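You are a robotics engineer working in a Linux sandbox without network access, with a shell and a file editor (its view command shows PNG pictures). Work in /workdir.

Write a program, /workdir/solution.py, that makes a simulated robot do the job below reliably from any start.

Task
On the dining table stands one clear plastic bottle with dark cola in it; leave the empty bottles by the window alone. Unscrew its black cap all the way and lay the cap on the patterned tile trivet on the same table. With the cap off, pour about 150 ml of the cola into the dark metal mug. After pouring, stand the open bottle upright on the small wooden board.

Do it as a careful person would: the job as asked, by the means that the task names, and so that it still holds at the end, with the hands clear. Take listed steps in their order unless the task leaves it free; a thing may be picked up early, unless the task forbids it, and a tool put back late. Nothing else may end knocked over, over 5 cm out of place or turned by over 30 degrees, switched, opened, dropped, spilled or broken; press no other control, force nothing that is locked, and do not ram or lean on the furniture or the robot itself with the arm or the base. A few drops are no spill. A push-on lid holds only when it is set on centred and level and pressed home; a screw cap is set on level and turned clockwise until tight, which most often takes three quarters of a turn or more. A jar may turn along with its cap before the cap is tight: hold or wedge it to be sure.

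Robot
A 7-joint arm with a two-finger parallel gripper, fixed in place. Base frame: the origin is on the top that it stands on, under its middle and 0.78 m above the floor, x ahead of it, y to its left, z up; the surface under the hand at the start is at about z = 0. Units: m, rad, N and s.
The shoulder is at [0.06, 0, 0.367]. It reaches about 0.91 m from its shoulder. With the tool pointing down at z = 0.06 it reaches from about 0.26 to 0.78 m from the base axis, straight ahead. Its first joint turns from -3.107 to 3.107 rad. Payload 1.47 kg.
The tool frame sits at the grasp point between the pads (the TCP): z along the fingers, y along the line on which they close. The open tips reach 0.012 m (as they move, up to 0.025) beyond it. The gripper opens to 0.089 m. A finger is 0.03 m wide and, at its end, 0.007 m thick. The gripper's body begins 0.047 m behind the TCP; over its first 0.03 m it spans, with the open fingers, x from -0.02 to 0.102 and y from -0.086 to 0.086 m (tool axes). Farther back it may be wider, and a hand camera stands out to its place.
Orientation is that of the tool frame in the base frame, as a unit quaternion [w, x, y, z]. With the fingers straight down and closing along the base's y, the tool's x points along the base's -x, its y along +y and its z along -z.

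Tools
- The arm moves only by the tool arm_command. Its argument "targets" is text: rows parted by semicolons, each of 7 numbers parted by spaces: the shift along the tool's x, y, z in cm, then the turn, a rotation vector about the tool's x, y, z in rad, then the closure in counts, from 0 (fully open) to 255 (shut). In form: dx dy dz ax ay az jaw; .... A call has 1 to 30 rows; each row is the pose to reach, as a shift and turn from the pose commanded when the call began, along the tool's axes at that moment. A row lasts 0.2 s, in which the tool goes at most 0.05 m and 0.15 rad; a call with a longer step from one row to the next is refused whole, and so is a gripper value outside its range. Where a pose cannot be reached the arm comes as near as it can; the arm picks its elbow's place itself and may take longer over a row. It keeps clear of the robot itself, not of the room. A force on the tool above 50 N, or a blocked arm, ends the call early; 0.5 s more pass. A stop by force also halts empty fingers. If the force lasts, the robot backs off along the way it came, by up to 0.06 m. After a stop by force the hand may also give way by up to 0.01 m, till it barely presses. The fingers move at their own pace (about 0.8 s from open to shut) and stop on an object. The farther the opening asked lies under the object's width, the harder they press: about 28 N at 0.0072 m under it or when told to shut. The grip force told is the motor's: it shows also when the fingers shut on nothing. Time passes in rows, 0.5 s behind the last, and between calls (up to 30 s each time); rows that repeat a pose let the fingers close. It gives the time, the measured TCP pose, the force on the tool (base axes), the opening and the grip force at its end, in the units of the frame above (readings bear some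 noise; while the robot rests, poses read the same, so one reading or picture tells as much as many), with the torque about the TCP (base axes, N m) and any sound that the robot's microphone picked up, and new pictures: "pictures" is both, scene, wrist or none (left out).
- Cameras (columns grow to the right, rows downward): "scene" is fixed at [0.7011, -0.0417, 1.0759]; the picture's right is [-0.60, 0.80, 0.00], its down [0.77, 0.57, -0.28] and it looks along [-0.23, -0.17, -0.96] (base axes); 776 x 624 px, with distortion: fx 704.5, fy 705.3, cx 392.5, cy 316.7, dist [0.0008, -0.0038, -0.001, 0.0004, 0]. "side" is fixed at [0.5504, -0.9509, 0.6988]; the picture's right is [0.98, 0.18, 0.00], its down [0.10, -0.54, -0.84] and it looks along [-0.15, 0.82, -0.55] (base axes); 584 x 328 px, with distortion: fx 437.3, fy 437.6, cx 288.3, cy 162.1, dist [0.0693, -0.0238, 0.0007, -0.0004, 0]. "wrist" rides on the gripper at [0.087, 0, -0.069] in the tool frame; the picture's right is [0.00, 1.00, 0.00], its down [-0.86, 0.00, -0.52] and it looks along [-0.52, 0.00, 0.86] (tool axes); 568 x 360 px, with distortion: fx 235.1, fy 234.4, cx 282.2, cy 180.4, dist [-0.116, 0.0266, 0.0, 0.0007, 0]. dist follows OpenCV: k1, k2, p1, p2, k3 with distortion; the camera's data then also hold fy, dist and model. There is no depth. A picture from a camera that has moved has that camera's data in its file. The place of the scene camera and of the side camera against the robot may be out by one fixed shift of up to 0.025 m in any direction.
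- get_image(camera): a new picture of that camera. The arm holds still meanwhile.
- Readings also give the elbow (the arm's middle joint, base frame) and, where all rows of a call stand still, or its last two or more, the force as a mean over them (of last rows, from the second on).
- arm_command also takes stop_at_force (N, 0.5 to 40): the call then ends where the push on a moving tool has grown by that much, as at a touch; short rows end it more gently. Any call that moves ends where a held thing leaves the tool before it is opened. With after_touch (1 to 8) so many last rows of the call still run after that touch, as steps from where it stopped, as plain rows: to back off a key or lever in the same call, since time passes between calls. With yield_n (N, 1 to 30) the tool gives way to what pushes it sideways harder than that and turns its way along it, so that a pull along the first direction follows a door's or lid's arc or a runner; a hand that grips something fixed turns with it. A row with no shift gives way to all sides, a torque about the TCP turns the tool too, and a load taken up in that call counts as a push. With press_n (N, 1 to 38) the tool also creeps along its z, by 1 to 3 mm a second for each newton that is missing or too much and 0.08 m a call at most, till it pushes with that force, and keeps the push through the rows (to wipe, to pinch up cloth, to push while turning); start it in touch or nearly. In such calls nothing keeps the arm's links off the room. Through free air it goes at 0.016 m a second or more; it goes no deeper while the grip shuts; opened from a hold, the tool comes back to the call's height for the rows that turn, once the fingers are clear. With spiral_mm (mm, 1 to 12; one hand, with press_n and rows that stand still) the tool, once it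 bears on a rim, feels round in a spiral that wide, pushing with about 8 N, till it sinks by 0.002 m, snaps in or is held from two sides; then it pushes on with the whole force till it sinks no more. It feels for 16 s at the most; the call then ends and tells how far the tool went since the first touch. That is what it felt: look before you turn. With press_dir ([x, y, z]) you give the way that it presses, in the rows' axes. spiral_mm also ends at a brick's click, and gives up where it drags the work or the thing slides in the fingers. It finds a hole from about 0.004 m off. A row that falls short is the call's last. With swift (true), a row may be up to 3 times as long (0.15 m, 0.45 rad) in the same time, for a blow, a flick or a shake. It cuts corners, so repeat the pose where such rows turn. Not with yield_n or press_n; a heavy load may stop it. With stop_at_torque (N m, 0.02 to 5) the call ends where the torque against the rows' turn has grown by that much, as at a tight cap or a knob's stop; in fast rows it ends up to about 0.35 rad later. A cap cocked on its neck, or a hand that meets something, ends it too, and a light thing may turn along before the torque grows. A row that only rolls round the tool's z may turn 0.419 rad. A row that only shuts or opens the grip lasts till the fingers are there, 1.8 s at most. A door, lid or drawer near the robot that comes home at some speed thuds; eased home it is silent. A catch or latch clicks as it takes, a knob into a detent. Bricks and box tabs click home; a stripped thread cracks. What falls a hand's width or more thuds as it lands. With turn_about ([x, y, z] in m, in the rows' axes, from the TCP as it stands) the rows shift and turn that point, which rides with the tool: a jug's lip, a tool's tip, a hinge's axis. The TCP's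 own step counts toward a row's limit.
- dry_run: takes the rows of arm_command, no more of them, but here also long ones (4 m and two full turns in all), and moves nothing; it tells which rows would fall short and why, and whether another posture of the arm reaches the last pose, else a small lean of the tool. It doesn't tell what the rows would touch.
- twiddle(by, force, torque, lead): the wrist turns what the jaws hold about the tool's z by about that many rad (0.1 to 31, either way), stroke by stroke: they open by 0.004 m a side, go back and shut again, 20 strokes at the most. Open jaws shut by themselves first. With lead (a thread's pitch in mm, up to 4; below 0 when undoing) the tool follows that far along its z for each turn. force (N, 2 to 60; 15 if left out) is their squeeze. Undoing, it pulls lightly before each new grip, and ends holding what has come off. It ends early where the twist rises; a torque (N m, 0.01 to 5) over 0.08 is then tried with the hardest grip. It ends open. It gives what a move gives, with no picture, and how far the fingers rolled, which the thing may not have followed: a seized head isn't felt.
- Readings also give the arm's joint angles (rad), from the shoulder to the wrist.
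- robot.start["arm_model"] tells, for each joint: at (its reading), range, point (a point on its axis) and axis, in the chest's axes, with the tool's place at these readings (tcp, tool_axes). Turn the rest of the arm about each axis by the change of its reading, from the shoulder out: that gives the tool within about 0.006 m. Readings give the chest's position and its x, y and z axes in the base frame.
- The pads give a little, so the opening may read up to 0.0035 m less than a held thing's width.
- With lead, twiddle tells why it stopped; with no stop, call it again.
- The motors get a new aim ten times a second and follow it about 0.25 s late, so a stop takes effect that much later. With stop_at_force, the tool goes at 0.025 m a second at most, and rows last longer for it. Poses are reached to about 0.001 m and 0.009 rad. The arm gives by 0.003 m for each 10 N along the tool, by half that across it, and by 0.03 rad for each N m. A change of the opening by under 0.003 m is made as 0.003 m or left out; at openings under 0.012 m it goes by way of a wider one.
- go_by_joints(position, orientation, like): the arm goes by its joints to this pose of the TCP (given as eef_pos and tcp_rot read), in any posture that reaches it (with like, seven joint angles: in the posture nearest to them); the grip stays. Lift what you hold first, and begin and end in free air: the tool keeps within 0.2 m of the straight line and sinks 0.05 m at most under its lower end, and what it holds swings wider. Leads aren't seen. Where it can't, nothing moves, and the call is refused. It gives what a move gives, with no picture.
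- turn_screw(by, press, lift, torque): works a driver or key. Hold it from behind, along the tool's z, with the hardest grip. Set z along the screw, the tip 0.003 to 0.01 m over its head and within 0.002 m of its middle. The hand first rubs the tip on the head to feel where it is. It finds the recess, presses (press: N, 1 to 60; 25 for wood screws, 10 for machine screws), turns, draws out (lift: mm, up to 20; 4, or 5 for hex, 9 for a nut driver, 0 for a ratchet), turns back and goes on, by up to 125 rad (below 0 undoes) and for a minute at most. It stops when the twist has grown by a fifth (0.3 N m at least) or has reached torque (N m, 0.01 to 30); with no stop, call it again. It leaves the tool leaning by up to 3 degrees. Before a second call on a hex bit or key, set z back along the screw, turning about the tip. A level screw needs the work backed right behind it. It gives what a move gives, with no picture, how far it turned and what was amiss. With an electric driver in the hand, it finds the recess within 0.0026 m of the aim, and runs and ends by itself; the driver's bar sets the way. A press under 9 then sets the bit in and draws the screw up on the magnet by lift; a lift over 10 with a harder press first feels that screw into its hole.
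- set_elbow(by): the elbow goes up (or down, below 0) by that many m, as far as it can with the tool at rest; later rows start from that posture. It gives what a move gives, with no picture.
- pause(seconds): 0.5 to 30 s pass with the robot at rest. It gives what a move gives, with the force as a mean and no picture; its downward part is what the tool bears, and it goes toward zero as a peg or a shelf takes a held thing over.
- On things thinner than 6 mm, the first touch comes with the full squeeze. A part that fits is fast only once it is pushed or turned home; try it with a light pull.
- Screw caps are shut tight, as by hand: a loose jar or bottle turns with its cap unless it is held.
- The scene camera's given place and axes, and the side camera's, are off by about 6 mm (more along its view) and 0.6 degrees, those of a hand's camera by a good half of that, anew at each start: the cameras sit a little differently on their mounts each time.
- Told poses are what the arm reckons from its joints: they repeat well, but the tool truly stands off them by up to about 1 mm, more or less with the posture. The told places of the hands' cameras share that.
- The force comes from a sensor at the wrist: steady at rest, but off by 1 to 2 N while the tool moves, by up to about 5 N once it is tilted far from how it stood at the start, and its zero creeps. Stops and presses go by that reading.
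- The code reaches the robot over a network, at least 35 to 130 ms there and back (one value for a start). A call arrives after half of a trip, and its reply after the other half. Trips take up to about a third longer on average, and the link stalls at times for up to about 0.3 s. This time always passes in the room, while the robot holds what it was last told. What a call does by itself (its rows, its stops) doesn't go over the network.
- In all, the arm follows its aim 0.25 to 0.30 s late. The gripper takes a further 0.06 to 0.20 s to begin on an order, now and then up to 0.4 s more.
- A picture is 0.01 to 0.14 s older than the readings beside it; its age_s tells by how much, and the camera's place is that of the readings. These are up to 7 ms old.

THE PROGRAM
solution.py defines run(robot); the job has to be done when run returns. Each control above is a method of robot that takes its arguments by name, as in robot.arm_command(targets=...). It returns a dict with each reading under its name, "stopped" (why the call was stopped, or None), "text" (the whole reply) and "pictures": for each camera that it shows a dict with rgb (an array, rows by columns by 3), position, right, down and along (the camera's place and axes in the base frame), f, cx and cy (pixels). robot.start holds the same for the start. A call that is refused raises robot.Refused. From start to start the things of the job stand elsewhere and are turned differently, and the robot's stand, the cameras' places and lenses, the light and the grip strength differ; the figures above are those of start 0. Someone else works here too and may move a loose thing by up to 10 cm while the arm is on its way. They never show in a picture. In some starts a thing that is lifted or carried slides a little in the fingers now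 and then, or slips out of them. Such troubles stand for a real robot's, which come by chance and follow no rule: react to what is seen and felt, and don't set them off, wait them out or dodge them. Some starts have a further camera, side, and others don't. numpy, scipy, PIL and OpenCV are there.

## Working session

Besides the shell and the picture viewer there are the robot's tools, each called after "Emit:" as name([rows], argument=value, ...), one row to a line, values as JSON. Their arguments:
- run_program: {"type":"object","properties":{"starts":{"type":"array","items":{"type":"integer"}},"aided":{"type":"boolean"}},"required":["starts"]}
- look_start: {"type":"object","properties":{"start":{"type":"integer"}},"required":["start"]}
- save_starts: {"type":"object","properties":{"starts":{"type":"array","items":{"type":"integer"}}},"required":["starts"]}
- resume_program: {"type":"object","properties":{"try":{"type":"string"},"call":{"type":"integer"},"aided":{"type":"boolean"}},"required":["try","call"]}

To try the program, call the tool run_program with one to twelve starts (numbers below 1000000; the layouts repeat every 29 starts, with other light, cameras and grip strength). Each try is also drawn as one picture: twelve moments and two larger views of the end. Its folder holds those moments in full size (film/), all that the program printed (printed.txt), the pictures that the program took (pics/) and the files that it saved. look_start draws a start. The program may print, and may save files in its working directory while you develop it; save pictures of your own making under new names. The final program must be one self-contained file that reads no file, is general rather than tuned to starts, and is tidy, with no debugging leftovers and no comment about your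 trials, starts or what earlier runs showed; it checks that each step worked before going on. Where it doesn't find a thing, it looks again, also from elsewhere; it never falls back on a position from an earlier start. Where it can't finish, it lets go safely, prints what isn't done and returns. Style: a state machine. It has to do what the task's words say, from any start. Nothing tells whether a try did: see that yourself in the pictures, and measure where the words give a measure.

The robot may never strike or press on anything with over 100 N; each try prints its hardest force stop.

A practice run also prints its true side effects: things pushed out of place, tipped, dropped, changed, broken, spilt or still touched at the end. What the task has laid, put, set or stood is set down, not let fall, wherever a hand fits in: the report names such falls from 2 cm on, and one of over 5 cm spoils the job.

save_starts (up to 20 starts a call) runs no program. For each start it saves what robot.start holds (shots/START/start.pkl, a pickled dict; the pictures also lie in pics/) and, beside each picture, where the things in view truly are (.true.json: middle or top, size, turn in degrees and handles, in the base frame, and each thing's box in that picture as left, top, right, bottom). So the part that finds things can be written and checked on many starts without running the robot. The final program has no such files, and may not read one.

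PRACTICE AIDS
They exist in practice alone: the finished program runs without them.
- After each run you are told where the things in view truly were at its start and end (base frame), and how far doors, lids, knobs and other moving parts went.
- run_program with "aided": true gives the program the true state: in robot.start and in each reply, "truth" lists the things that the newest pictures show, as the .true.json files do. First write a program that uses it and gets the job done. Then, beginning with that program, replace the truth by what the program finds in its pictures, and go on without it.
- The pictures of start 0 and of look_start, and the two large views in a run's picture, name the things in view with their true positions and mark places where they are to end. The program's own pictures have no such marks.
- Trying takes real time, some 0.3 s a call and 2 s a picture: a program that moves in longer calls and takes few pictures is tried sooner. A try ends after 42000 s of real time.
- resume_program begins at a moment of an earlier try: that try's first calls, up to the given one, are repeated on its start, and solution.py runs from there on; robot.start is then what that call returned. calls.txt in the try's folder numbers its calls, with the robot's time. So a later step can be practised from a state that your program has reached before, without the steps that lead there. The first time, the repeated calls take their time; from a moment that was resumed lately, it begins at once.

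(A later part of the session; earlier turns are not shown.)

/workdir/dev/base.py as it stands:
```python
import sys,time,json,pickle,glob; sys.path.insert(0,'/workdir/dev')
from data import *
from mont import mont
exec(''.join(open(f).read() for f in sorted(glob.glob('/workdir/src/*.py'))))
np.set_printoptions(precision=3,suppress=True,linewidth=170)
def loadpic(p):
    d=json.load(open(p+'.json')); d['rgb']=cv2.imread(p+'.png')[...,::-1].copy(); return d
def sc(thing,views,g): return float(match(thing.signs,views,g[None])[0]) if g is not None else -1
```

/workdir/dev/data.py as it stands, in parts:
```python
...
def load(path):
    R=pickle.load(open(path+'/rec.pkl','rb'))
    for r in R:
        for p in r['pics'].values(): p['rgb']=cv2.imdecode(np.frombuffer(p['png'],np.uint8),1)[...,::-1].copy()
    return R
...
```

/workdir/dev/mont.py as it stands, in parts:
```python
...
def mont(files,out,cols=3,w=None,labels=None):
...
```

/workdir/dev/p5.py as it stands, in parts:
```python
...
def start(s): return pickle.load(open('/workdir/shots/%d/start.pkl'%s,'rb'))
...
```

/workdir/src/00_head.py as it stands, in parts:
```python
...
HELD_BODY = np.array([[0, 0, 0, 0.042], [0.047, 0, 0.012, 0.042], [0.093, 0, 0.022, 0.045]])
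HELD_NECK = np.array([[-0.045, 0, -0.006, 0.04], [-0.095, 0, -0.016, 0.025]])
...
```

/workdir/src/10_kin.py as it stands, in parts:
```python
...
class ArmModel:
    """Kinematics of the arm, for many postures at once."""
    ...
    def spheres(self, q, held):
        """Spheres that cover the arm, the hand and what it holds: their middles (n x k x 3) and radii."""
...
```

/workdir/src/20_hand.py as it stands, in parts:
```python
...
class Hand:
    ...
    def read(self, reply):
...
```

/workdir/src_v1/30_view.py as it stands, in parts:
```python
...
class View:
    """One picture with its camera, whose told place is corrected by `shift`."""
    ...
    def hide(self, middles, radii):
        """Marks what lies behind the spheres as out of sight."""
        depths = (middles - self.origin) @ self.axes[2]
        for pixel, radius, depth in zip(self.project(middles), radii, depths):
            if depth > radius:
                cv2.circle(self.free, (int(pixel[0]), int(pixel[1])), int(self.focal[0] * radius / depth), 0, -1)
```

```bash
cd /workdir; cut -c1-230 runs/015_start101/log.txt
```

```text
   . 0.0 __init__<__init__ [0.2986 0.3191 0.4705] F [0. 0. 0.] M [0.0, 0.0, 0.0] w 0.0888 0.1 q [ 0.81 -0.26  0.1   1.9   0.03  1.5  -2.24]  
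   0.0 s  survey
   . 6.5 swing<hover<survey [0.2476 0.3069 0.4995] F [ 0.  -0.2  0. ] M [0.03, 0.01, 0.0] w 0.0888 0.1 q [ 0.96 -0.37  0.05  1.91  0.02  1.6   2.72]  
   . 8.2 swing<hover<survey [0.389  0.1466 0.5   ] F [ 0.  -0.2 -0.1] M [0.02, 0.01, 0.0] w 0.0888 0.0 q [ 0.38 -0.36  0.03  1.91  0.01  1.6   2.73]  
   . 10.7 swing<hover<survey [ 0.4143 -0.0629  0.4999] F [ 0.1 -0.1  0. ] M [0.02, 0.01, 0.01] w 0.0888 0.1 q [-0.2  -0.37  0.02  1.91  0.    1.6   2.74]  
      find bottle 3 reach 0.6 [0.6553 0.1609 0.    ] 0.54 d=0.234 
      find mug 3 reach 0.6 [0.5031 0.3873 0.    ] 0.78 d=0.160 
      find board 3 reach 0.6 [0.3599 0.4845 0.7941] 0.86 d=0.254 
      find trivet 3 reach 0.6 [0.29   0.1055 0.1309] 0.96 d=0.200 
      find mug 1 reach 0.03 [0.5036 0.3868 0.    ] 0.76 d=0.001 
      find mug 1 reach 0.07 [0.4718 0.3938 0.    ] 0.86 d=0.032 
      find mug 1 reach 0.03 [0.5038 0.3886 0.    ] 0.79 d=0.001 
      find mug 1 reach 0.07 [0.4718 0.3938 0.    ] 0.86 d=0.032 
      find mug 1 reach 0.03 [0.5026 0.3888 0.    ] 0.78 d=0.002 
      find mug 1 reach 0.07 [0.4718 0.3938 0.    ] 0.86 d=0.032 
      find board 1 reach 0.03 [0.3599 0.4863 0.7854] 0.87 d=0.002 
      find board 1 reach 0.07 [0.3313 0.4997 0.7679] 0.89 d=0.032 
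      find board 1 reach 0.03 [0.3605 0.4839 0.7941] 0.85 d=0.001 
      find board 1 reach 0.07 [0.3301 0.4985 0.7679] 0.89 d=0.033 
      find board 1 reach 0.03 [0.3587 0.4827 0.8029] 0.86 d=0.002 
      find board 1 reach 0.07 [0.3301 0.4991 0.7767] 0.89 d=0.033 
  10.7 s  grip_cap
   . 26.6 swing<hover<sight<grip_cap [0.6548 0.161  0.3047] F [-0.2  0.   0.1] M [-0.01, -0.02, 0.01] w 0.0888 0.0 q [ 0.26  0.52  0.    1.39 -0.    1.23 -0.39]  
      find bottle 1 reach 0.04 [0.6601 0.1665 0.    ] 0.63 d=0.007 
   . 28.1 roll<sight<grip_cap [0.6551 0.1611 0.3045] F [-0.2  0.   0. ] M [0.01, -0.02, 0.0] w 0.0888 0.1 q [ 0.44  0.53 -0.24  1.39  0.13  1.23  1.1 ]  
   . 29.5 roll<sight<grip_cap [0.6556 0.1605 0.3048] F [-0.2 -0.3  0. ] M [0.05, -0.05, -0.01] w 0.0888 0.1 q [ 0.61  0.57 -0.48  1.38  0.27  1.25  2.59]  
      find bottle 1 reach 0.04 [0.6573 0.1597 0.    ] 0.58 d=0.002 
   . 30.4 move<sight<grip_cap [0.6577 0.1634 0.3048] F [-0.1 -0.1 -0.1] M [0.01, -0.01, 0.01] w 0.0888 0.1 q [ 0.61  0.58 -0.48  1.37  0.27  1.26  2.59]  
   . 32.0 weigh<tare<sight<grip_cap [0.6578 0.1633 0.3048] F [-0.05 -0.06 -0.11] M [0.01, -0.01, 0.01] w 0.0888 0.1 q [ 0.61  0.58 -0.48  1.37  0.27  1.26  2.59]  
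   . 34.6 move<grip_cap [0.6589 0.1627 0.2578] F [ 0.05  0.06 -0.09] M [0.01, 0.0, 0.01] w 0.0888 0.0 q [ 0.61  0.62 -0.46  1.44  0.29  1.14  2.57]  
   . 36.7 move<grip<grip_cap [0.6589 0.1627 0.2578] F [-0.03  0.09 -0.01] M [-0.01, 0.0, 0.01] w 0.0373 28.1 q [ 0.61  0.62 -0.46  1.45  0.29  1.14  2.57]  
  36.7 s  loosen_cap
   . 37.9 move<press_centred<loosen_cap [0.6616 0.164  0.2578] F [-4.05 -0.47 17.33] M [0.07, 0.44, 0.02] w 0.0373 27.4 q [ 0.61  0.62 -0.46  1.44  0.3   1.14  2.57]  
   . 39.1 move<press_centred<loosen_cap [0.661  0.1637 0.2577] F [-3.77 -0.67 23.3 ] M [0.17, 0.13, 0.03] w 0.0373 27.6 q [ 0.61  0.62 -0.46  1.45  0.3   1.13  2.57]  
   . 40.3 move<press_centred<loosen_cap [0.6596 0.1632 0.2573] F [-3.27 -0.12 24.19] M [0.23, -0.03, 0.02] w 0.0373 26.8 q [ 0.61  0.62 -0.46  1.45  0.29  1.14  2.58]  
   . 41.5 move<press_centred<loosen_cap [0.6591 0.1628 0.2574] F [-3.07 -0.32 25.43] M [0.18, -0.01, -0.01] w 0.0373 28.0 q [ 0.61  0.62 -0.47  1.45  0.29  1.13  2.58]  
   . 42.7 move<press_centred<loosen_cap [0.6593 0.1628 0.2574] F [-1.76  0.19 24.77] M [0.07, -0.13, -0.03] w 0.0373 27.6 q [ 0.61  0.62 -0.46  1.44  0.29  1.14  2.58]  
   . 43.9 move<press_centred<loosen_cap [0.6592 0.1629 0.2574] F [ 1.86  0.44 24.4 ] M [-0.01, -0.1, 0.02] w 0.0373 27.7 q [ 0.61  0.62 -0.47  1.45  0.29  1.14  2.58]  
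   . 45.1 move<press_centred<loosen_cap [0.6593 0.1629 0.2573] F [ 1.53  0.5  24.47] M [-0.1, -0.23, 0.01] w 0.0373 27.5 q [ 0.61  0.62 -0.46  1.44  0.29  1.14  2.58]  
   . 46.3 move<press_centred<loosen_cap [0.6594 0.1629 0.2573] F [ 1.39  0.34 25.37] M [-0.06, -0.12, 0.05] w 0.0373 28.1 q [ 0.61  0.62 -0.46  1.44  0.29  1.15  2.57]  
   . 47.1 roll<loosen_cap [0.6585 0.1622 0.2569] F [-0.15 -0.04 24.71] M [-0.07, 0.01, -0.39] w 0.0373 27.2 q [ 0.56  0.61 -0.4   1.44  0.25  1.14  2.26]  
   . 47.9 roll<loosen_cap [0.6594 0.1631 0.2565] F [ 2.45  0.36 23.81] M [-0.18, -0.11, -0.29] w 0.0373 27.2 q [ 0.51  0.61 -0.34  1.44  0.21  1.14  1.93]  
  47.9 s  loosen_cap
   . 49.1 move<press_centred<loosen_cap [0.6594 0.1631 0.2564] F [-3.64 -0.87 33.39] M [-0.11, 0.14, -0.12] w 0.0373 27.3 q [ 0.51  0.6  -0.34  1.44  0.21  1.13  1.93]  
   . 50.3 move<press_centred<loosen_cap [0.6593 0.163  0.2562] F [-2.05 -1.32 34.88] M [-0.11, 0.15, -0.05] w 0.0373 27.4 q [ 0.52  0.6  -0.34  1.45  0.21  1.13  1.93]  
   . 51.5 move<press_centred<loosen_cap [0.6592 0.163  0.2561] F [-0.78 -0.89 34.43] M [-0.09, 0.12, -0.04] w 0.0373 27.2 q [ 0.52  0.6  -0.34  1.45  0.21  1.12  1.92]  
   . 52.3 roll<loosen_cap [0.6591 0.1628 0.2536] F [ 1.15 -0.04 30.31] M [-0.02, 0.0, -0.26] w 0.037 26.5 q [ 0.47  0.59 -0.27  1.46  0.17  1.11  1.61]  
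   . 53.1 roll<loosen_cap [0.6589 0.1628 0.2538] F [ 1.05 -0.54 30.11] M [0.07, 0.04, -0.08] w 0.037 26.7 q [ 0.42  0.58 -0.21  1.46  0.13  1.11  1.27]  
  53.1 s  unscrew_cap
   . 54.3 move<press_centred<unscrew_cap [0.6558 0.1634 0.2541] F [4.93 1.58 9.49] M [0.17, -0.75, 0.0] w 0.037 26.4 q [ 0.42  0.57 -0.21  1.48  0.12  1.1   1.28]  
   . 55.5 move<press_centred<unscrew_cap [0.6581 0.1632 0.2537] F [4.53 1.43 3.47] M [0.22, -0.78, 0.0] w 0.037 26.3 q [ 0.42  0.59 -0.2   1.45  0.13  1.12  1.27]  
   . 56.7 move<press_centred<unscrew_cap [0.6583 0.1632 0.2537] F [2.94 0.69 3.96] M [0.27, -0.42, -0.04] w 0.037 26.3 q [ 0.42  0.59 -0.2   1.45  0.13  1.12  1.27]  
   . 57.9 move<press_centred<unscrew_cap [0.6579 0.1632 0.2537] F [2.61 0.64 3.23] M [0.2, -0.34, -0.03] w 0.037 26.6 q [ 0.42  0.59 -0.2   1.45  0.13  1.12  1.27]  
   . 59.1 move<press_centred<unscrew_cap [0.6589 0.1628 0.2535] F [1.45 0.08 3.84] M [0.21, -0.29, -0.02] w 0.037 27.1 q [ 0.42  0.59 -0.2   1.44  0.13  1.13  1.27]  
   . 59.9 move<unscrew_cap [0.6588 0.1628 0.2535] F [1.45 0.06 4.01] M [0.1, -0.1, 0.01] w 0.037 26.8 q [ 0.42  0.59 -0.2   1.45  0.13  1.12  1.27]  
   . 61.5 roll<unscrew_cap [0.6584 0.1628 0.2548] F [-0.35 -0.54  4.31] M [-0.06, -0.21, -0.03] w 0.037 26.5 q [ 0.18  0.58  0.11  1.46 -0.07  1.11 -0.41]  
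   . 62.4 move<unscrew_cap [0.6584 0.1627 0.2549] F [-0.05 -0.34  3.21] M [-0.13, -0.22, -0.04] w 0.037 25.8 q [ 0.18  0.58  0.11  1.46 -0.07  1.12 -0.41]  
   . 64.0 roll<unscrew_cap [0.6587 0.1631 0.2557] F [ 2.75 -0.04  2.71] M [0.1, -0.36, -0.03] w 0.037 26.0 q [-0.05  0.61  0.43  1.46 -0.27  1.13 -2.1 ]  
   . 65.2 move<grip<wind_back<unscrew_cap [0.6565 0.1631 0.2525] F [0.88 0.11 0.67] M [-0.01, 0.02, 0.01] w 0.0541 0.1 q [-0.05  0.62  0.43  1.44 -0.26  1.15 -2.11]  
   . 67.2 roll<wind_back<unscrew_cap [0.6572 0.1642 0.2527] F [0.25 0.46 0.31] M [-0.03, 0.04, 0.0] w 0.0541 0.0 q [ 0.25  0.58  0.02  1.45 -0.01  1.12  0.11]  
   . 69.0 roll<wind_back<unscrew_cap [0.6566 0.1639 0.2522] F [ 0.05 -0.24 -0.29] M [0.06, 0.01, 0.0] w 0.0541 0.0 q [ 0.55  0.61 -0.38  1.44  0.24  1.14  2.32]  
   . 70.8 move<grip<wind_back<unscrew_cap [0.6571 0.1629 0.2525] F [ 0.78 -0.13  0.05] M [-0.04, 0.02, 0.0] w 0.0376 27.7 q [ 0.54  0.61 -0.38  1.44  0.23  1.14  2.32]  
   . 71.6 move<unscrew_cap [0.6578 0.1629 0.2526] F [-0.65 -1.24  1.01] M [-0.11, 0.33, 0.03] w 0.0376 27.2 q [ 0.54  0.61 -0.37  1.45  0.24  1.13  2.31]  
   . 73.2 roll<unscrew_cap [0.6595 0.1649 0.2529] F [1.45 1.66 3.51] M [-0.01, -0.05, -0.01] w 0.0373 27.2 q [ 0.31  0.58 -0.06  1.46  0.03  1.1   0.63]  
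   . 74.0 move<unscrew_cap [0.6585 0.1626 0.2534] F [1.35 1.26 3.01] M [0.02, -0.07, 0.0] w 0.0373 26.7 q [ 0.3   0.57 -0.06  1.47  0.04  1.1   0.62]  
   . 75.7 roll<unscrew_cap [0.6585 0.1629 0.2536] F [0.95 1.76 3.41] M [0.09, -0.03, 0.0] w 0.0373 26.9 q [ 0.07  0.58  0.26  1.47 -0.16  1.11 -1.07]  
   . 76.9 move<unscrew_cap [0.6578 0.162  0.2609] F [ 0.75  1.06 -0.39] M [0.0, -0.01, 0.0] w 0.0373 27.3 q [ 0.07  0.58  0.26  1.45 -0.16  1.13 -1.06]  
   . 78.4 weigh<unscrew_cap [0.6577 0.162  0.2609] F [ 0.78  1.06 -0.22] M [0.01, 0.0, 0.0] w 0.0373 27.6 q [ 0.07  0.58  0.26  1.45 -0.16  1.13 -1.06]  
  78.4 s  lay_cap
   . 80.0 move<rise<lay_cap [0.6574 0.1613 0.3047] F [ 0.15  0.06 -0.19] M [0.0, 0.0, 0.0] w 0.037 26.2 q [ 0.07  0.55  0.26  1.37 -0.14  1.24 -1.07]  
Giving up: cannot reach the trivet
   . 82.6 move<touch_down<put_back<let_go [0.6586 0.163  0.2694] F [0.15 0.26 0.61] M [0.01, -0.02, 0.0] w 0.037 25.5 q [ 0.07  0.57  0.26  1.44 -0.15  1.14 -1.06] stopped in row 9: the force on the tool changed by as much as was 
   . 83.9 move<touch_down<put_back<let_go [0.659  0.163  0.2694] F [0.15 0.06 0.71] M [0.02, 0.01, 0.0] w 0.037 25.5 q [ 0.07  0.57  0.26  1.44 -0.16  1.14 -1.06] stopped in row 4: the force on the tool changed by as much as was a
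   . 85.3 move<touch_down<put_back<let_go [0.6595 0.1631 0.2691] F [-0.05 -0.04  0.41] M [0.01, -0.01, 0.0] w 0.037 26.5 q [ 0.07  0.57  0.26  1.44 -0.15  1.14 -1.08] stopped in row 4: the force on the tool changed by as much as w
   . 86.9 move<grip<back_off<let_go [0.659  0.1628 0.2688] F [0.18 0.13 0.01] M [0.01, 0.02, 0.0] w 0.0888 0.0 q [ 0.07  0.57  0.26  1.44 -0.15  1.15 -1.08]  
   . 88.9 move<back_off<let_go [0.6585 0.1627 0.3587] F [0.15 0.06 0.01] M [0.01, 0.01, -0.01] w 0.0888 0.1 q [ 0.08  0.54  0.27  1.23 -0.13  1.38 -1.09]  
   . 90.2 move<rise<back_off<let_go [0.6591 0.1627 0.421 ] F [0.05 0.06 0.11] M [0.0, 0.0, 0.0] w 0.0888 0.1 q [ 0.11  0.58  0.27  0.99 -0.14  1.58 -1.09]  
Not done: lay the cap on the trivet, pour 150 ml into the mug (0 ml are in it), stand the bottle on the board
```

View /workdir/runs/015_start101/film.png

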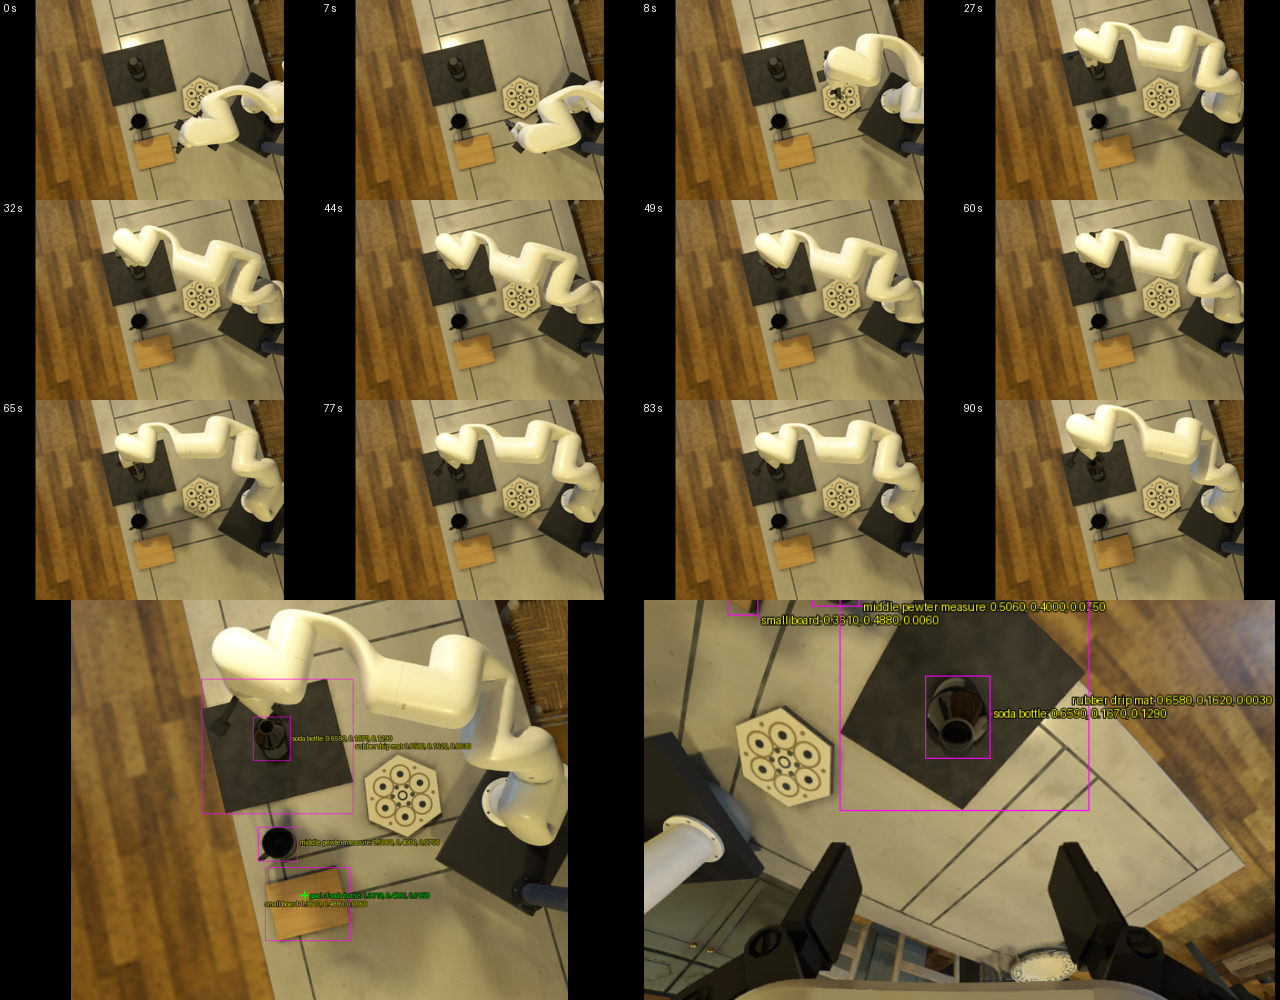

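```bash
cd /workdir; cat dev/p8.py; cut -c1-200 runs/015_start100/log.txt | grep -v "press_centred\|roll<" | sed -n 30,140p
```

```text
exec(open('dev/p5.py').read().split("if __name__")[0])
for s in (3,1):
    M=ArmModel(start(s)); T=truth(s); q=M.downward(at_height(T['bottle'],OVER_BOTTLE),np.pi+1.0)[None]; print(s,q)
    for W in reach_down_ways(M,T['trivet'],0.04,0.03)[1:4:2]:
        qq=q
        for p,R in W.poses:
            tcp,tool=M.forward(qq)[:2]; sw=turn_vector(tool[0].T@R)
            for sh in (.25,.5,.75,1):
                qq,miss=M.solve(qq,tcp+sh*(p-tcp),tool@turn(sh*sw),4); c,r=M.spheres(qq,NOTHING); c=c[0,FOREARM:]; r=r[FOREARM:]; g=[]
                for place,radius,height,hs in obst(T):
                    o=np.maximum(np.abs(c[:,:2]-place[:2])-hs,0); d=np.hypot(np.maximum(apart(o,(0,0))-radius,0),np.maximum(c[:,2]-height,0))-r; g.append('%.3f@%d'%(d.min(),d.argmin()))
                print('  ',qq[0].round(2),miss.round(4),M.room(qq).round(2),g)
  36.9 s  loosen_cap
  46.1 s  unscrew_cap
   . 53.1 move<unscrew_cap [0.6581 0.1605 0.2569] F [ 1.32 -0.91  2.76] M [-0.41, -0.58, 0.0] w 0.0372 27.5 q [ 0.53  0.6  -0.36  1.45  0.22  1.13  1.92]  
   . 55.5 move<unscrew_cap [0.6573 0.161  0.2577] F [ 1.02 -1.21  3.86] M [-0.31, 0.12, 0.01] w 0.0372 26.8 q [ 0.29  0.57 -0.04  1.45  0.03  1.13  0.23]  
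   . 58.9 move<grip<wind_back<unscrew_cap [0.6576 0.1613 0.2588] F [-0.35 -0.16  0.17] M [0.02, -0.02, 0.0] w 0.0544 0.0 q [ 0.05  0.58  0.28  1.46 -0.17  1.13 -1.46]  
   . 63.7 move<grip<wind_back<unscrew_cap [0.6568 0.1621 0.2562] F [ 0.26 -0.1  -0.04] M [0.0, -0.02, 0.0] w 0.0372 27.9 q [ 0.56  0.6  -0.4   1.45  0.26  1.14  2.35]  
   . 64.5 move<unscrew_cap [0.6573 0.1619 0.2561] F [-1.48  0.99  0.46] M [0.23, 0.07, 0.01] w 0.0372 27.7 q [ 0.56  0.61 -0.4   1.45  0.26  1.14  2.35]  
   . 67.2 move<unscrew_cap [0.6576 0.1613 0.2569] F [-1.58 -0.51  3.76] M [-0.01, 0.06, -0.01] w 0.0372 28.0 q [ 0.33  0.57 -0.09  1.46  0.05  1.12  0.67]  
   . 70.1 move<unscrew_cap [0.6582 0.1621 0.266 ] F [-0.48 -0.61 -0.14] M [-0.01, -0.01, -0.01] w 0.0372 28.0 q [ 0.1   0.58  0.23  1.44 -0.14  1.15 -1.02]  
   . 71.7 weigh<unscrew_cap [0.658  0.1622 0.2655] F [-0.46 -0.74  0.12] M [-0.02, -0.01, 0.0] w 0.0372 27.7 q [ 0.1   0.58  0.23  1.44 -0.14  1.15 -1.02]  
  71.7 s  lay_cap
   . 73.1 move<rise<lay_cap [0.6574 0.1621 0.3052] F [-0.18 -0.01 -0.04] M [-0.01, -0.04, 0.0] w 0.0372 28.0 q [ 0.1   0.55  0.23  1.36 -0.13  1.25 -1.02]  
   . 77.4 move<lay_cap [0.3205 0.1075 0.3034] F [ 0.02 -0.21  0.06] M [0.03, 0.01, -0.01] w 0.0367 27.6 q [ 0.08 -0.68  0.27  2.68  0.2   1.13  0.99]  
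      find trivet 1 reach 0.14 [0.2919 0.1057 0.2007] 0.96 d=0.002 
   . 79.5 move<lay_cap [0.3215 0.1063 0.1505] F [-0.28 -0.01  0.16] M [0.0, -0.04, 0.0] w 0.0367 27.6 q [ 0.05 -0.27  0.39  2.9   0.21  0.49  1.03]  
      find trivet 1 reach 0.14 [0.2894 0.1064 0.0087] 0.89 d=0.003 
   . 81.0 move<lay_cap [0.321  0.107  0.0797] F [-0.18 -0.31 -0.24] M [0.04, -0.03, 0.0] w 0.0367 27.4 q [-0.04  0.1   0.36  2.9  -0.26  0.15  1.36]  
   . 83.0 move<touch_down<lay_cap [0.3206 0.1075 0.0485] F [-0.38 -0.11 -0.14] M [0.01, -0.06, 0.0] w 0.0367 28.0 q [ 0.22  0.27  0.04  2.85 -0.55  0.03  1.58]  
   . 84.8 move<touch_down<lay_cap [0.3205 0.1075 0.0408] F [-0.18 -0.11  0.16] M [0.01, -0.03, 0.01] w 0.0367 28.0 q [ 0.26  0.31 -0.01  2.84 -0.56 -0.01  1.6 ] stopped in row 6: the force on the tool
   . 86.0 move<touch_down<lay_cap [0.3205 0.1075 0.0407] F [ 0.22 -0.01  0.36] M [0.02, -0.03, 0.01] w 0.0367 27.9 q [ 0.26  0.31 -0.01  2.84 -0.56 -0.01  1.6 ] stopped in row 3: the force on the tool
  86.0 s  back_off
   . 87.8 move<grip<back_off [0.3203 0.1075 0.0406] F [-0.08 -0.06  0.16] M [0.02, -0.01, 0.0] w 0.0887 0.0 q [ 0.26  0.31 -0.01  2.84 -0.56 -0.01  1.6 ]  
   . 89.6 move<back_off [0.3204 0.1069 0.1312] F [-0.28 -0.11  0.06] M [0.03, -0.04, -0.01] w 0.0887 0.1 q [-0.09 -0.19  0.55  2.92  0.27  0.4   0.98]  
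   . 92.2 move<rise<back_off [0.3216 0.1078 0.4193] F [-0.38 -0.11 -0.24] M [0.01, -0.05, 0.0] w 0.0887 0.1 q [-0.05 -0.72  0.3   2.36  0.2   1.48  0.94]  
  92.2 s  survey
   . 95.1 swing<hover<survey [0.1868 0.3371 0.4994] F [-0.28 -0.01 -0.04] M [0.01, -0.03, 0.0] w 0.0887 0.1 q [ 1.14 -0.37  0.05  1.91  0.02  1.6   2.72]  
   . 97.7 swing<hover<survey [0.3548 0.2072 0.5   ] F [-0.18  0.29  0.16] M [-0.03, -0.02, 0.01] w 0.0887 0.1 q [ 0.56 -0.37  0.04  1.91  0.01  1.6   2.73]  
   . 99.5 swing<hover<survey [0.4192 0.0038 0.4996] F [-0.18 -0.21  0.06] M [0.02, -0.03, 0.0] w 0.0887 0.1 q [-0.02 -0.37  0.02  1.91  0.01  1.6   2.73]  
      find bottle 3 reach 0.14 [0.656  0.1562 0.    ] 0.62 d=0.005 
      find mug 3 reach 0.14 [0.2572 0.3656 0.    ] 0.80 d=0.004 
      find board 3 reach 0.14 [0.3623 0.4884 0.7767] 0.75 d=0.006 
      find trivet 3 reach 0.14 [0.2901 0.1043 0.1222] 0.81 d=0.002 
      find cap 3 reach 0.14 [0.3134 0.1063 0.    ] 0.64 d=0.007 
      find mug 1 reach 0.03 [0.2587 0.3631 0.    ] 0.86 d=0.003 
      find mug 1 reach 0.07 [0.2642 0.3633 0.    ] 0.83 d=0.007 
      find mug 1 reach 0.03 [0.2554 0.3673 0.    ] 0.84 d=0.002 
      find mug 1 reach 0.07 [0.2642 0.3633 0.    ] 0.82 d=0.007 
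      find mug 1 reach 0.03 [0.2544 0.3696 0.    ] 0.85 d=0.005 
      find mug 1 reach 0.07 [0.2644 0.3631 0.    ] 0.83 d=0.008 
      find board 1 reach 0.03 [0.3635 0.4878 0.7767] 0.78 d=0.001 
      find board 1 reach 0.07 [0.3697 0.4862 0.7854] 0.88 d=0.008 
      find board 1 reach 0.03 [0.3629 0.4896 0.7679] 0.76 d=0.001 
      find board 1 reach 0.07 [0.3697 0.4868 0.7767] 0.88 d=0.008 
      find board 1 reach 0.03 [0.3605 0.4878 0.8116] 0.74 d=0.002 
      find board 1 reach 0.07 [0.3703 0.488  0.7767] 0.88 d=0.008 
  99.5 s  grip_bottle
   . 104.4 swing<grip_bottle [0.5489 0.0173 0.4201] F [-0.38  1.59  3.86] M [-0.5, 0.3, -0.19] w 0.0887 0.1 q [-0.18 -0.15 -0.22  2.38  1.52  1.23  0.94]  
   . 106.9 move<grip_bottle [0.5496 0.0182 0.1779] F [-0.08  1.39  3.96] M [-0.49, 0.31, -0.13] w 0.0887 0.1 q [-0.26  0.5  -0.17  2.33  1.75  1.37  0.33]  
      find bottle 1 reach 0.04 [0.6602 0.1638 0.    ] 0.45 d=0.004 
   . 109.3 move<grip_bottle [0.6033 0.0861 0.1399] F [-0.38  1.39  3.66] M [-0.47, 0.29, -0.17] w 0.0887 0.1 q [-0.16  0.66 -0.05  2.18  1.95  1.27  0.3 ]  
      find bottle 1 reach 0.04 [0.6566 0.1622 0.    ] 0.57 d=0.002 
      LEVEL 582.4823797428203 level 0.1219 score 0.91 second 0.33 spot [0.6565 0.1621 0.    ] floor 0.005 origin [0.5512 0.0164 0.0658]
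   . 113.7 move<grip_bottle [0.6543 0.1595 0.1397] F [-0.08  1.19  3.76] M [-0.48, 0.3, -0.12] w 0.0887 0.0 q [-0.05  0.74  0.03  2.01  2.07  1.13  0.34]  
   . 115.6 weigh<tare<grip_bottle [0.6542 0.1595 0.1399] F [-0.18  1.24  3.69] M [-0.49, 0.29, -0.14] w 0.0887 0.1 q [-0.05  0.74  0.03  2.01  2.07  1.13  0.34]  
   . 118.0 move<grip<grip_bottle [0.6546 0.159  0.14  ] F [ 0.18 -0.54  0.17] M [-0.51, 0.33, -0.16] w 0.0784 27.7 q [-0.05  0.74  0.03  2.01  2.07  1.13  0.34]  
   . 119.5 move<rise<grip_bottle [0.6544 0.16   0.1542] F [-0.1   0.05 -7.03] M [-0.51, 0.31, -0.16] w 0.0784 27.7 q [-0.05  0.7   0.04  2.03  2.07  1.12  0.36]  
   . 121.1 weigh<grip_bottle [0.6546 0.1601 0.1542] F [-0.2  -0.03 -7.28] M [-0.48, 0.3, -0.15] w 0.0784 28.1 q [-0.05  0.7   0.04  2.03  2.07  1.12  0.36]  
 121.1 s  carry_bottle
   . 123.8 move<rise<carry_bottle [0.6538 0.1595 0.3402] F [ 0.   -0.05 -7.53] M [-0.45, 0.28, -0.14] w 0.0784 28.0 q [-0.04  0.24  0.06  2.13  1.91  0.96  0.73]  
      find mug 1 reach 0.14 [0.2643 0.3634 0.    ] 0.83 d=0.002 
      find board 1 reach 0.14 [0.3709 0.4874 0.7767] 0.88 d=0.001 
 123.8 s  pour
   . 130.0 move<pour [0.2762 0.3693 0.3396] F [ 0.1  -1.15 -8.03] M [-0.37, -0.14, 0.0] w 0.0784 28.1 q [ 0.2  -0.14  0.29  2.59  1.55  1.37  0.7 ]  
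      find mug 1 reach 0.14 [0.312  0.3437 0.    ] 0.49 d=0.050 
 130.0 s  carry_bottle
   . 131.1 move<rise<carry_bottle [0.2765 0.3696 0.3403] F [ 0.1  -1.25 -8.33] M [-0.32, -0.13, 0.0] w 0.0784 28.0 q [ 0.2  -0.14  0.29  2.59  1.55  1.37  0.71]  
      find mug 1 reach 0.14 [0.312  0.3437 0.    ] 0.52 d=0.000 
      find board 1 reach 0.14 [0.3685 0.4862 0.7854] 0.87 d=0.002 
 131.1 s  pour
   . 133.6 move<pour [0.3226 0.3473 0.3397] F [ 0.2  -1.15 -7.83] M [-0.43, -0.11, 0.01] w 0.0784 28.2 q [ 0.14 -0.11  0.24  2.56  1.54  1.36  0.7 ]  
      find mug 1 reach 0.14 [0.388  0.2484 0.    ] 0.25 d=0.122 MISS
      PRIOR 582
   . 137.6 tilt<_tl<pour [0.4072 0.3712 0.225 ] F [ 0.   -0.95 -7.83] M [-0.68, 0.37, 0.0] w 0.078 27.6 q [ 0.16  0.43  0.22  2.35  1.76  1.28 -0.61]  
      tilt 55.00 -> 54.71 from 0.04 held 582 gone 0.0
      find mug 1 reach 0.14 [0.2633 0.3654 0.    ] 0.71 d=0.053 
   . 141.8 tilt<_tl<pour [0.3215 0.3468 0.3397] F [ 0.3  -1.05 -8.13] M [-0.41, -0.11, 0.01] w 0.0772 24.1 q [ 0.14 -0.12  0.24  2.57  1.55  1.35  0.69]  
      tilt 0.00 -> 0.65 from 54.71 held 582 gone 0.0
 141.8 s  carry_bottle
   . 142.8 move<rise<carry_bottle [0.3215 0.3469 0.34  ] F [ 0.4  -1.05 -7.73] M [-0.47, -0.14, 0.02] w 0.0772 24.5 q [ 0.14 -0.12  0.24  2.57  1.55  1.35  0.7 ]  
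      find mug 1 reach 0.14 [0.265  0.3822 0.    ] 0.28 d=0.017 MISS
      find board 1 reach 0.14 [0.3691 0.4856 0.7854] 0.88 d=0.002 
 142.8 s  pour
   . 145.4 move<pour [0.2727 0.372  0.3394] F [ 0.2  -1.15 -8.03] M [-0.38, -0.16, 0.02] w 0.0772 25.0 q [ 0.2  -0.14  0.3   2.59  1.55  1.37  0.7 ]  
      find mug 1 reach 0.14 [0.3108 0.3437 0.    ] 0.52 d=0.052 
 145.4 s  carry_bottle
   . 146.5 move<rise<carry_bottle [0.2729 0.372  0.34  ] F [ 0.2  -1.45 -8.23] M [-0.36, -0.14, -0.01] w 0.0772 24.6 q [ 0.2  -0.14  0.3   2.59  1.55  1.37  0.7 ]  
      find mug 1 reach 0.14 [0.3105 0.3442 0.    ] 0.52 d=0.001 
      find board 1 reach 0.14 [0.3715 0.4868 0.7679] 0.88 d=0.002 
 146.5 s  pour
   . 149.2 move<pour [0.3216 0.3479 0.3399] F [ 0.2  -0.85 -7.83] M [-0.45, -0.12, 0.02] w 0.0772 24.7 q [ 0.15 -0.11  0.24  2.56  1.54  1.36  0.71]  
      find mug 1 reach 0.14 [0.387  0.2484 0.    ] 0.24 d=0.122 MISS
      PRIOR 582
   . 153.4 tilt<_tl<pour [0.4052 0.371  0.2249] F [ 0.2  -0.65 -7.33] M [-0.65, 0.33, 0.02] w 0.0768 23.3 q [ 0.16  0.42  0.22  2.35  1.75  1.27 -0.61]  
      tilt 55.00 -> 54.60 from 0.24 held 582 gone 0.0
      find mug 1 reach 0.14 [0.2638 0.3647 0.    ] 0.69 d=0.051 
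   . 157.7 tilt<_tl<pour [0.3198 0.3481 0.3392] F [ 0.1  -0.95 -8.03] M [-0.43, -0.08, 0.01] w 0.0768 24.1 q [ 0.15 -0.13  0.25  2.58  1.56  1.35  0.68]  
      tilt 0.00 -> 0.99 from 54.60 held 582 gone 0.0
 157.7 s  carry_bottle
   . 158.5 move<rise<carry_bottle [0.3197 0.3475 0.3408] F [ 0.5  -1.25 -7.83] M [-0.42, -0.1, 0.05] w 0.0768 24.0 q [ 0.14 -0.13  0.24  2.58  1.56  1.35  0.7 ]  
      find mug 1 reach 0.14 [0.2658 0.3809 0.    ] 0.30 d=0.016 MISS
      find board 1 reach 0.14 [0.3715 0.488  0.7941] 0.87 d=0.002 
 158.5 s  pour
   . 160.7 move<pour [0.2744 0.3714 0.339 ] F [ 0.5  -1.15 -7.93] M [-0.39, -0.14, 0.06] w 0.0768 24.2 q [ 0.2  -0.13  0.3   2.59  1.55  1.37  0.69]  
      find mug 1 reach 0.14 [0.3108 0.3444 0.    ] 0.50 d=0.051 
 160.7 s  carry_bottle
   . 161.8 move<rise<carry_bottle [0.2741 0.3719 0.3411] F [ 0.2  -0.95 -8.23] M [-0.36, -0.14, 0.03] w 0.0768 24.3 q [ 0.2  -0.14  0.3   2.59  1.55  1.37  0.7 ]  
      find mug 1 reach 0.14 [0.3108 0.3437 0.    ] 0.48 d=0.001 
      find board 1 reach 0.14 [0.3703 0.4874 0.7941] 0.87 d=0.001 
 161.8 s  pour
   . 164.5 move<pour [0.3221 0.348  0.3396] F [ 0.3  -1.15 -8.03] M [-0.41, -0.1, 0.01] w 0.0768 23.5 q [ 0.15 -0.12  0.24  2.57  1.55  1.35  0.7 ]  
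      find mug 1 reach 0.14 [0.2708 0.3822 0.    ] 0.23 d=0.055 MISS
```

```bash
cd /workdir; ls runs/015_start100/pics | head -80 | tr '\n' ' '; cat dev/mont.py; cat dev/data.py; head -5 runs/015_start100/calls.txt
```

```text
000_scene.json 000_scene.png 000_side.json 000_side.png 000_wrist.json 000_wrist.png 003_wrist.json 003_wrist.png 004_scene.json 004_scene.png 006_wrist.json 006_wrist.png 007_scene.json 007_scene.png 009_wrist.json 009_wrist.png 010_scene.json 010_scene.png 013_wrist.json 013_wrist.png 016_wrist.json 016_wrist.png 059_wrist.json 059_wrist.png 061_wrist.json 061_wrist.png 073_wrist.json 073_wrist.png 074_scene.json 074_scene.png 076_wrist.json 076_wrist.png 077_scene.json 077_scene.png 079_wrist.json 079_wrist.png 080_scene.json 080_scene.png 084_wrist.json 084_wrist.png 086_wrist.json 086_wrist.png 095_scene.json 095_scene.png 097_scene.json 097_scene.png 099_scene.json 099_scene.png 101_scene.json 101_scene.png 103_scene.json 103_scene.png 106_scene.json 106_scene.png 108_scene.json 108_scene.png 110_scene.json 110_scene.png 112_scene.json 112_scene.png 114_scene.json 114_scene.png 117_scene.json 117_scene.png 119_scene.json 119_scene.png 121_scene.json 121_scene.png 123_scene.json 123_scene.png 125_scene.json 125_scene.png import sys,cv2,numpy as np
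def mont(files,out,cols=3,w=None,labels=None):
    ims=[cv2.imread(f) if isinstance(f,str) else f for f in files]
    if w: ims=[cv2.resize(i,(w,int(i.shape[0]*w/i.shape[1])),interpolation=cv2.INTER_AREA if w<i.shape[1] else cv2.INTER_CUBIC) for i in ims]
    H=max(i.shape[0] for i in ims);W=max(i.shape[1] for i in ims)
    rows=(len(ims)+cols-1)//cols
    M=np.zeros((rows*H,cols*W,3),np.uint8)
    for k,i in enumerate(ims):
        i=i.copy()
        if labels: cv2.putText(i,str(labels[k]),(4,16),0,0.55,(0,255,255),2)
        M[k//cols*H:k//cols*H+i.shape[0],k%cols*W:k%cols*W+i.shape[1]]=i
    cv2.imwrite(out,M)
if __name__=='__main__':
    out,cols,w=sys.argv[1],int(sys.argv[2]),int(sys.argv[3])
    fs=sys.argv[4:]
    mont(fs,out,cols,w or None,[ '/'.join(f.split('/')[1:]).replace('pics/','').replace('.png','') for f in fs])
import pickle,glob,cv2,numpy as np
def load(path):
    R=pickle.load(open(path+'/rec.pkl','rb'))
    for r in R:
        for p in r['pics'].values(): p['rgb']=cv2.imdecode(np.frombuffer(p['png'],np.uint8),1)[...,::-1].copy()
    return R
def truth_of(R):
    T={}
    for r in R: T.update(r['truth'])
    b=T['soda bottle']; y=np.radians(b['yaw']); m=T['middle pewter measure']; my=np.radians(m['yaw'])
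    bc=np.array(b['centre'][:2]); rot=np.array([[np.cos(y),-np.sin(y)],[np.sin(y),np.cos(y)]])
    return dict(bottle=bc,mug=np.array(m['centre'][:2])-0.014*np.array([np.cos(my),np.sin(my)]),board=np.array(T['small board']['centre'][:2]),
                trivet=np.array(T['tile trivet']['centre'][:2]) if 'tile trivet' in T else bc+rot@[-0.30,0.22],yaw=y,mugyaw=my)
1 6.8 s go_by_joints
2 6.9 s get_image
3 7.0 s get_image
4 9.4 s go_by_joints
5 9.5 s get_image
```

```bash
cd /workdir; cat > dev/h1.py <<'EOF'
exec(open('/workdir/dev/base.py').read())
M=ArmModel(pickle.load(open('shots/0/start.pkl','rb')))
ims=[]
for n,q in [('095',[-0.04,0.24,0.06,2.13,1.91,0.96,0.73]),('097',[0.2,-0.14,0.29,2.59,1.55,1.37,0.7]),('101',[0.14,-0.11,0.24,2.56,1.54,1.36,0.7]),('103',[0.16,0.43,0.22,2.35,1.76,1.28,-0.61])]:
    p=loadpic('runs/015_start100/pics/%s_scene'%n); v=View(p); c,r=M.spheres(np.array([q]),np.vstack([HELD_BODY,HELD_NECK])); v.hide(c[0],r)
    im=p['rgb'][...,::-1].copy(); cs,_=cv2.findContours((v.free<0.5).astype(np.uint8),cv2.RETR_LIST,cv2.CHAIN_APPROX_NONE); cv2.drawContours(im,cs,-1,(0,0,255),1)
    ims.append(im)
mont(ims,'view/h1.png',2)
EOF
python3 dev/h1.py
```

```text
(no output)
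```

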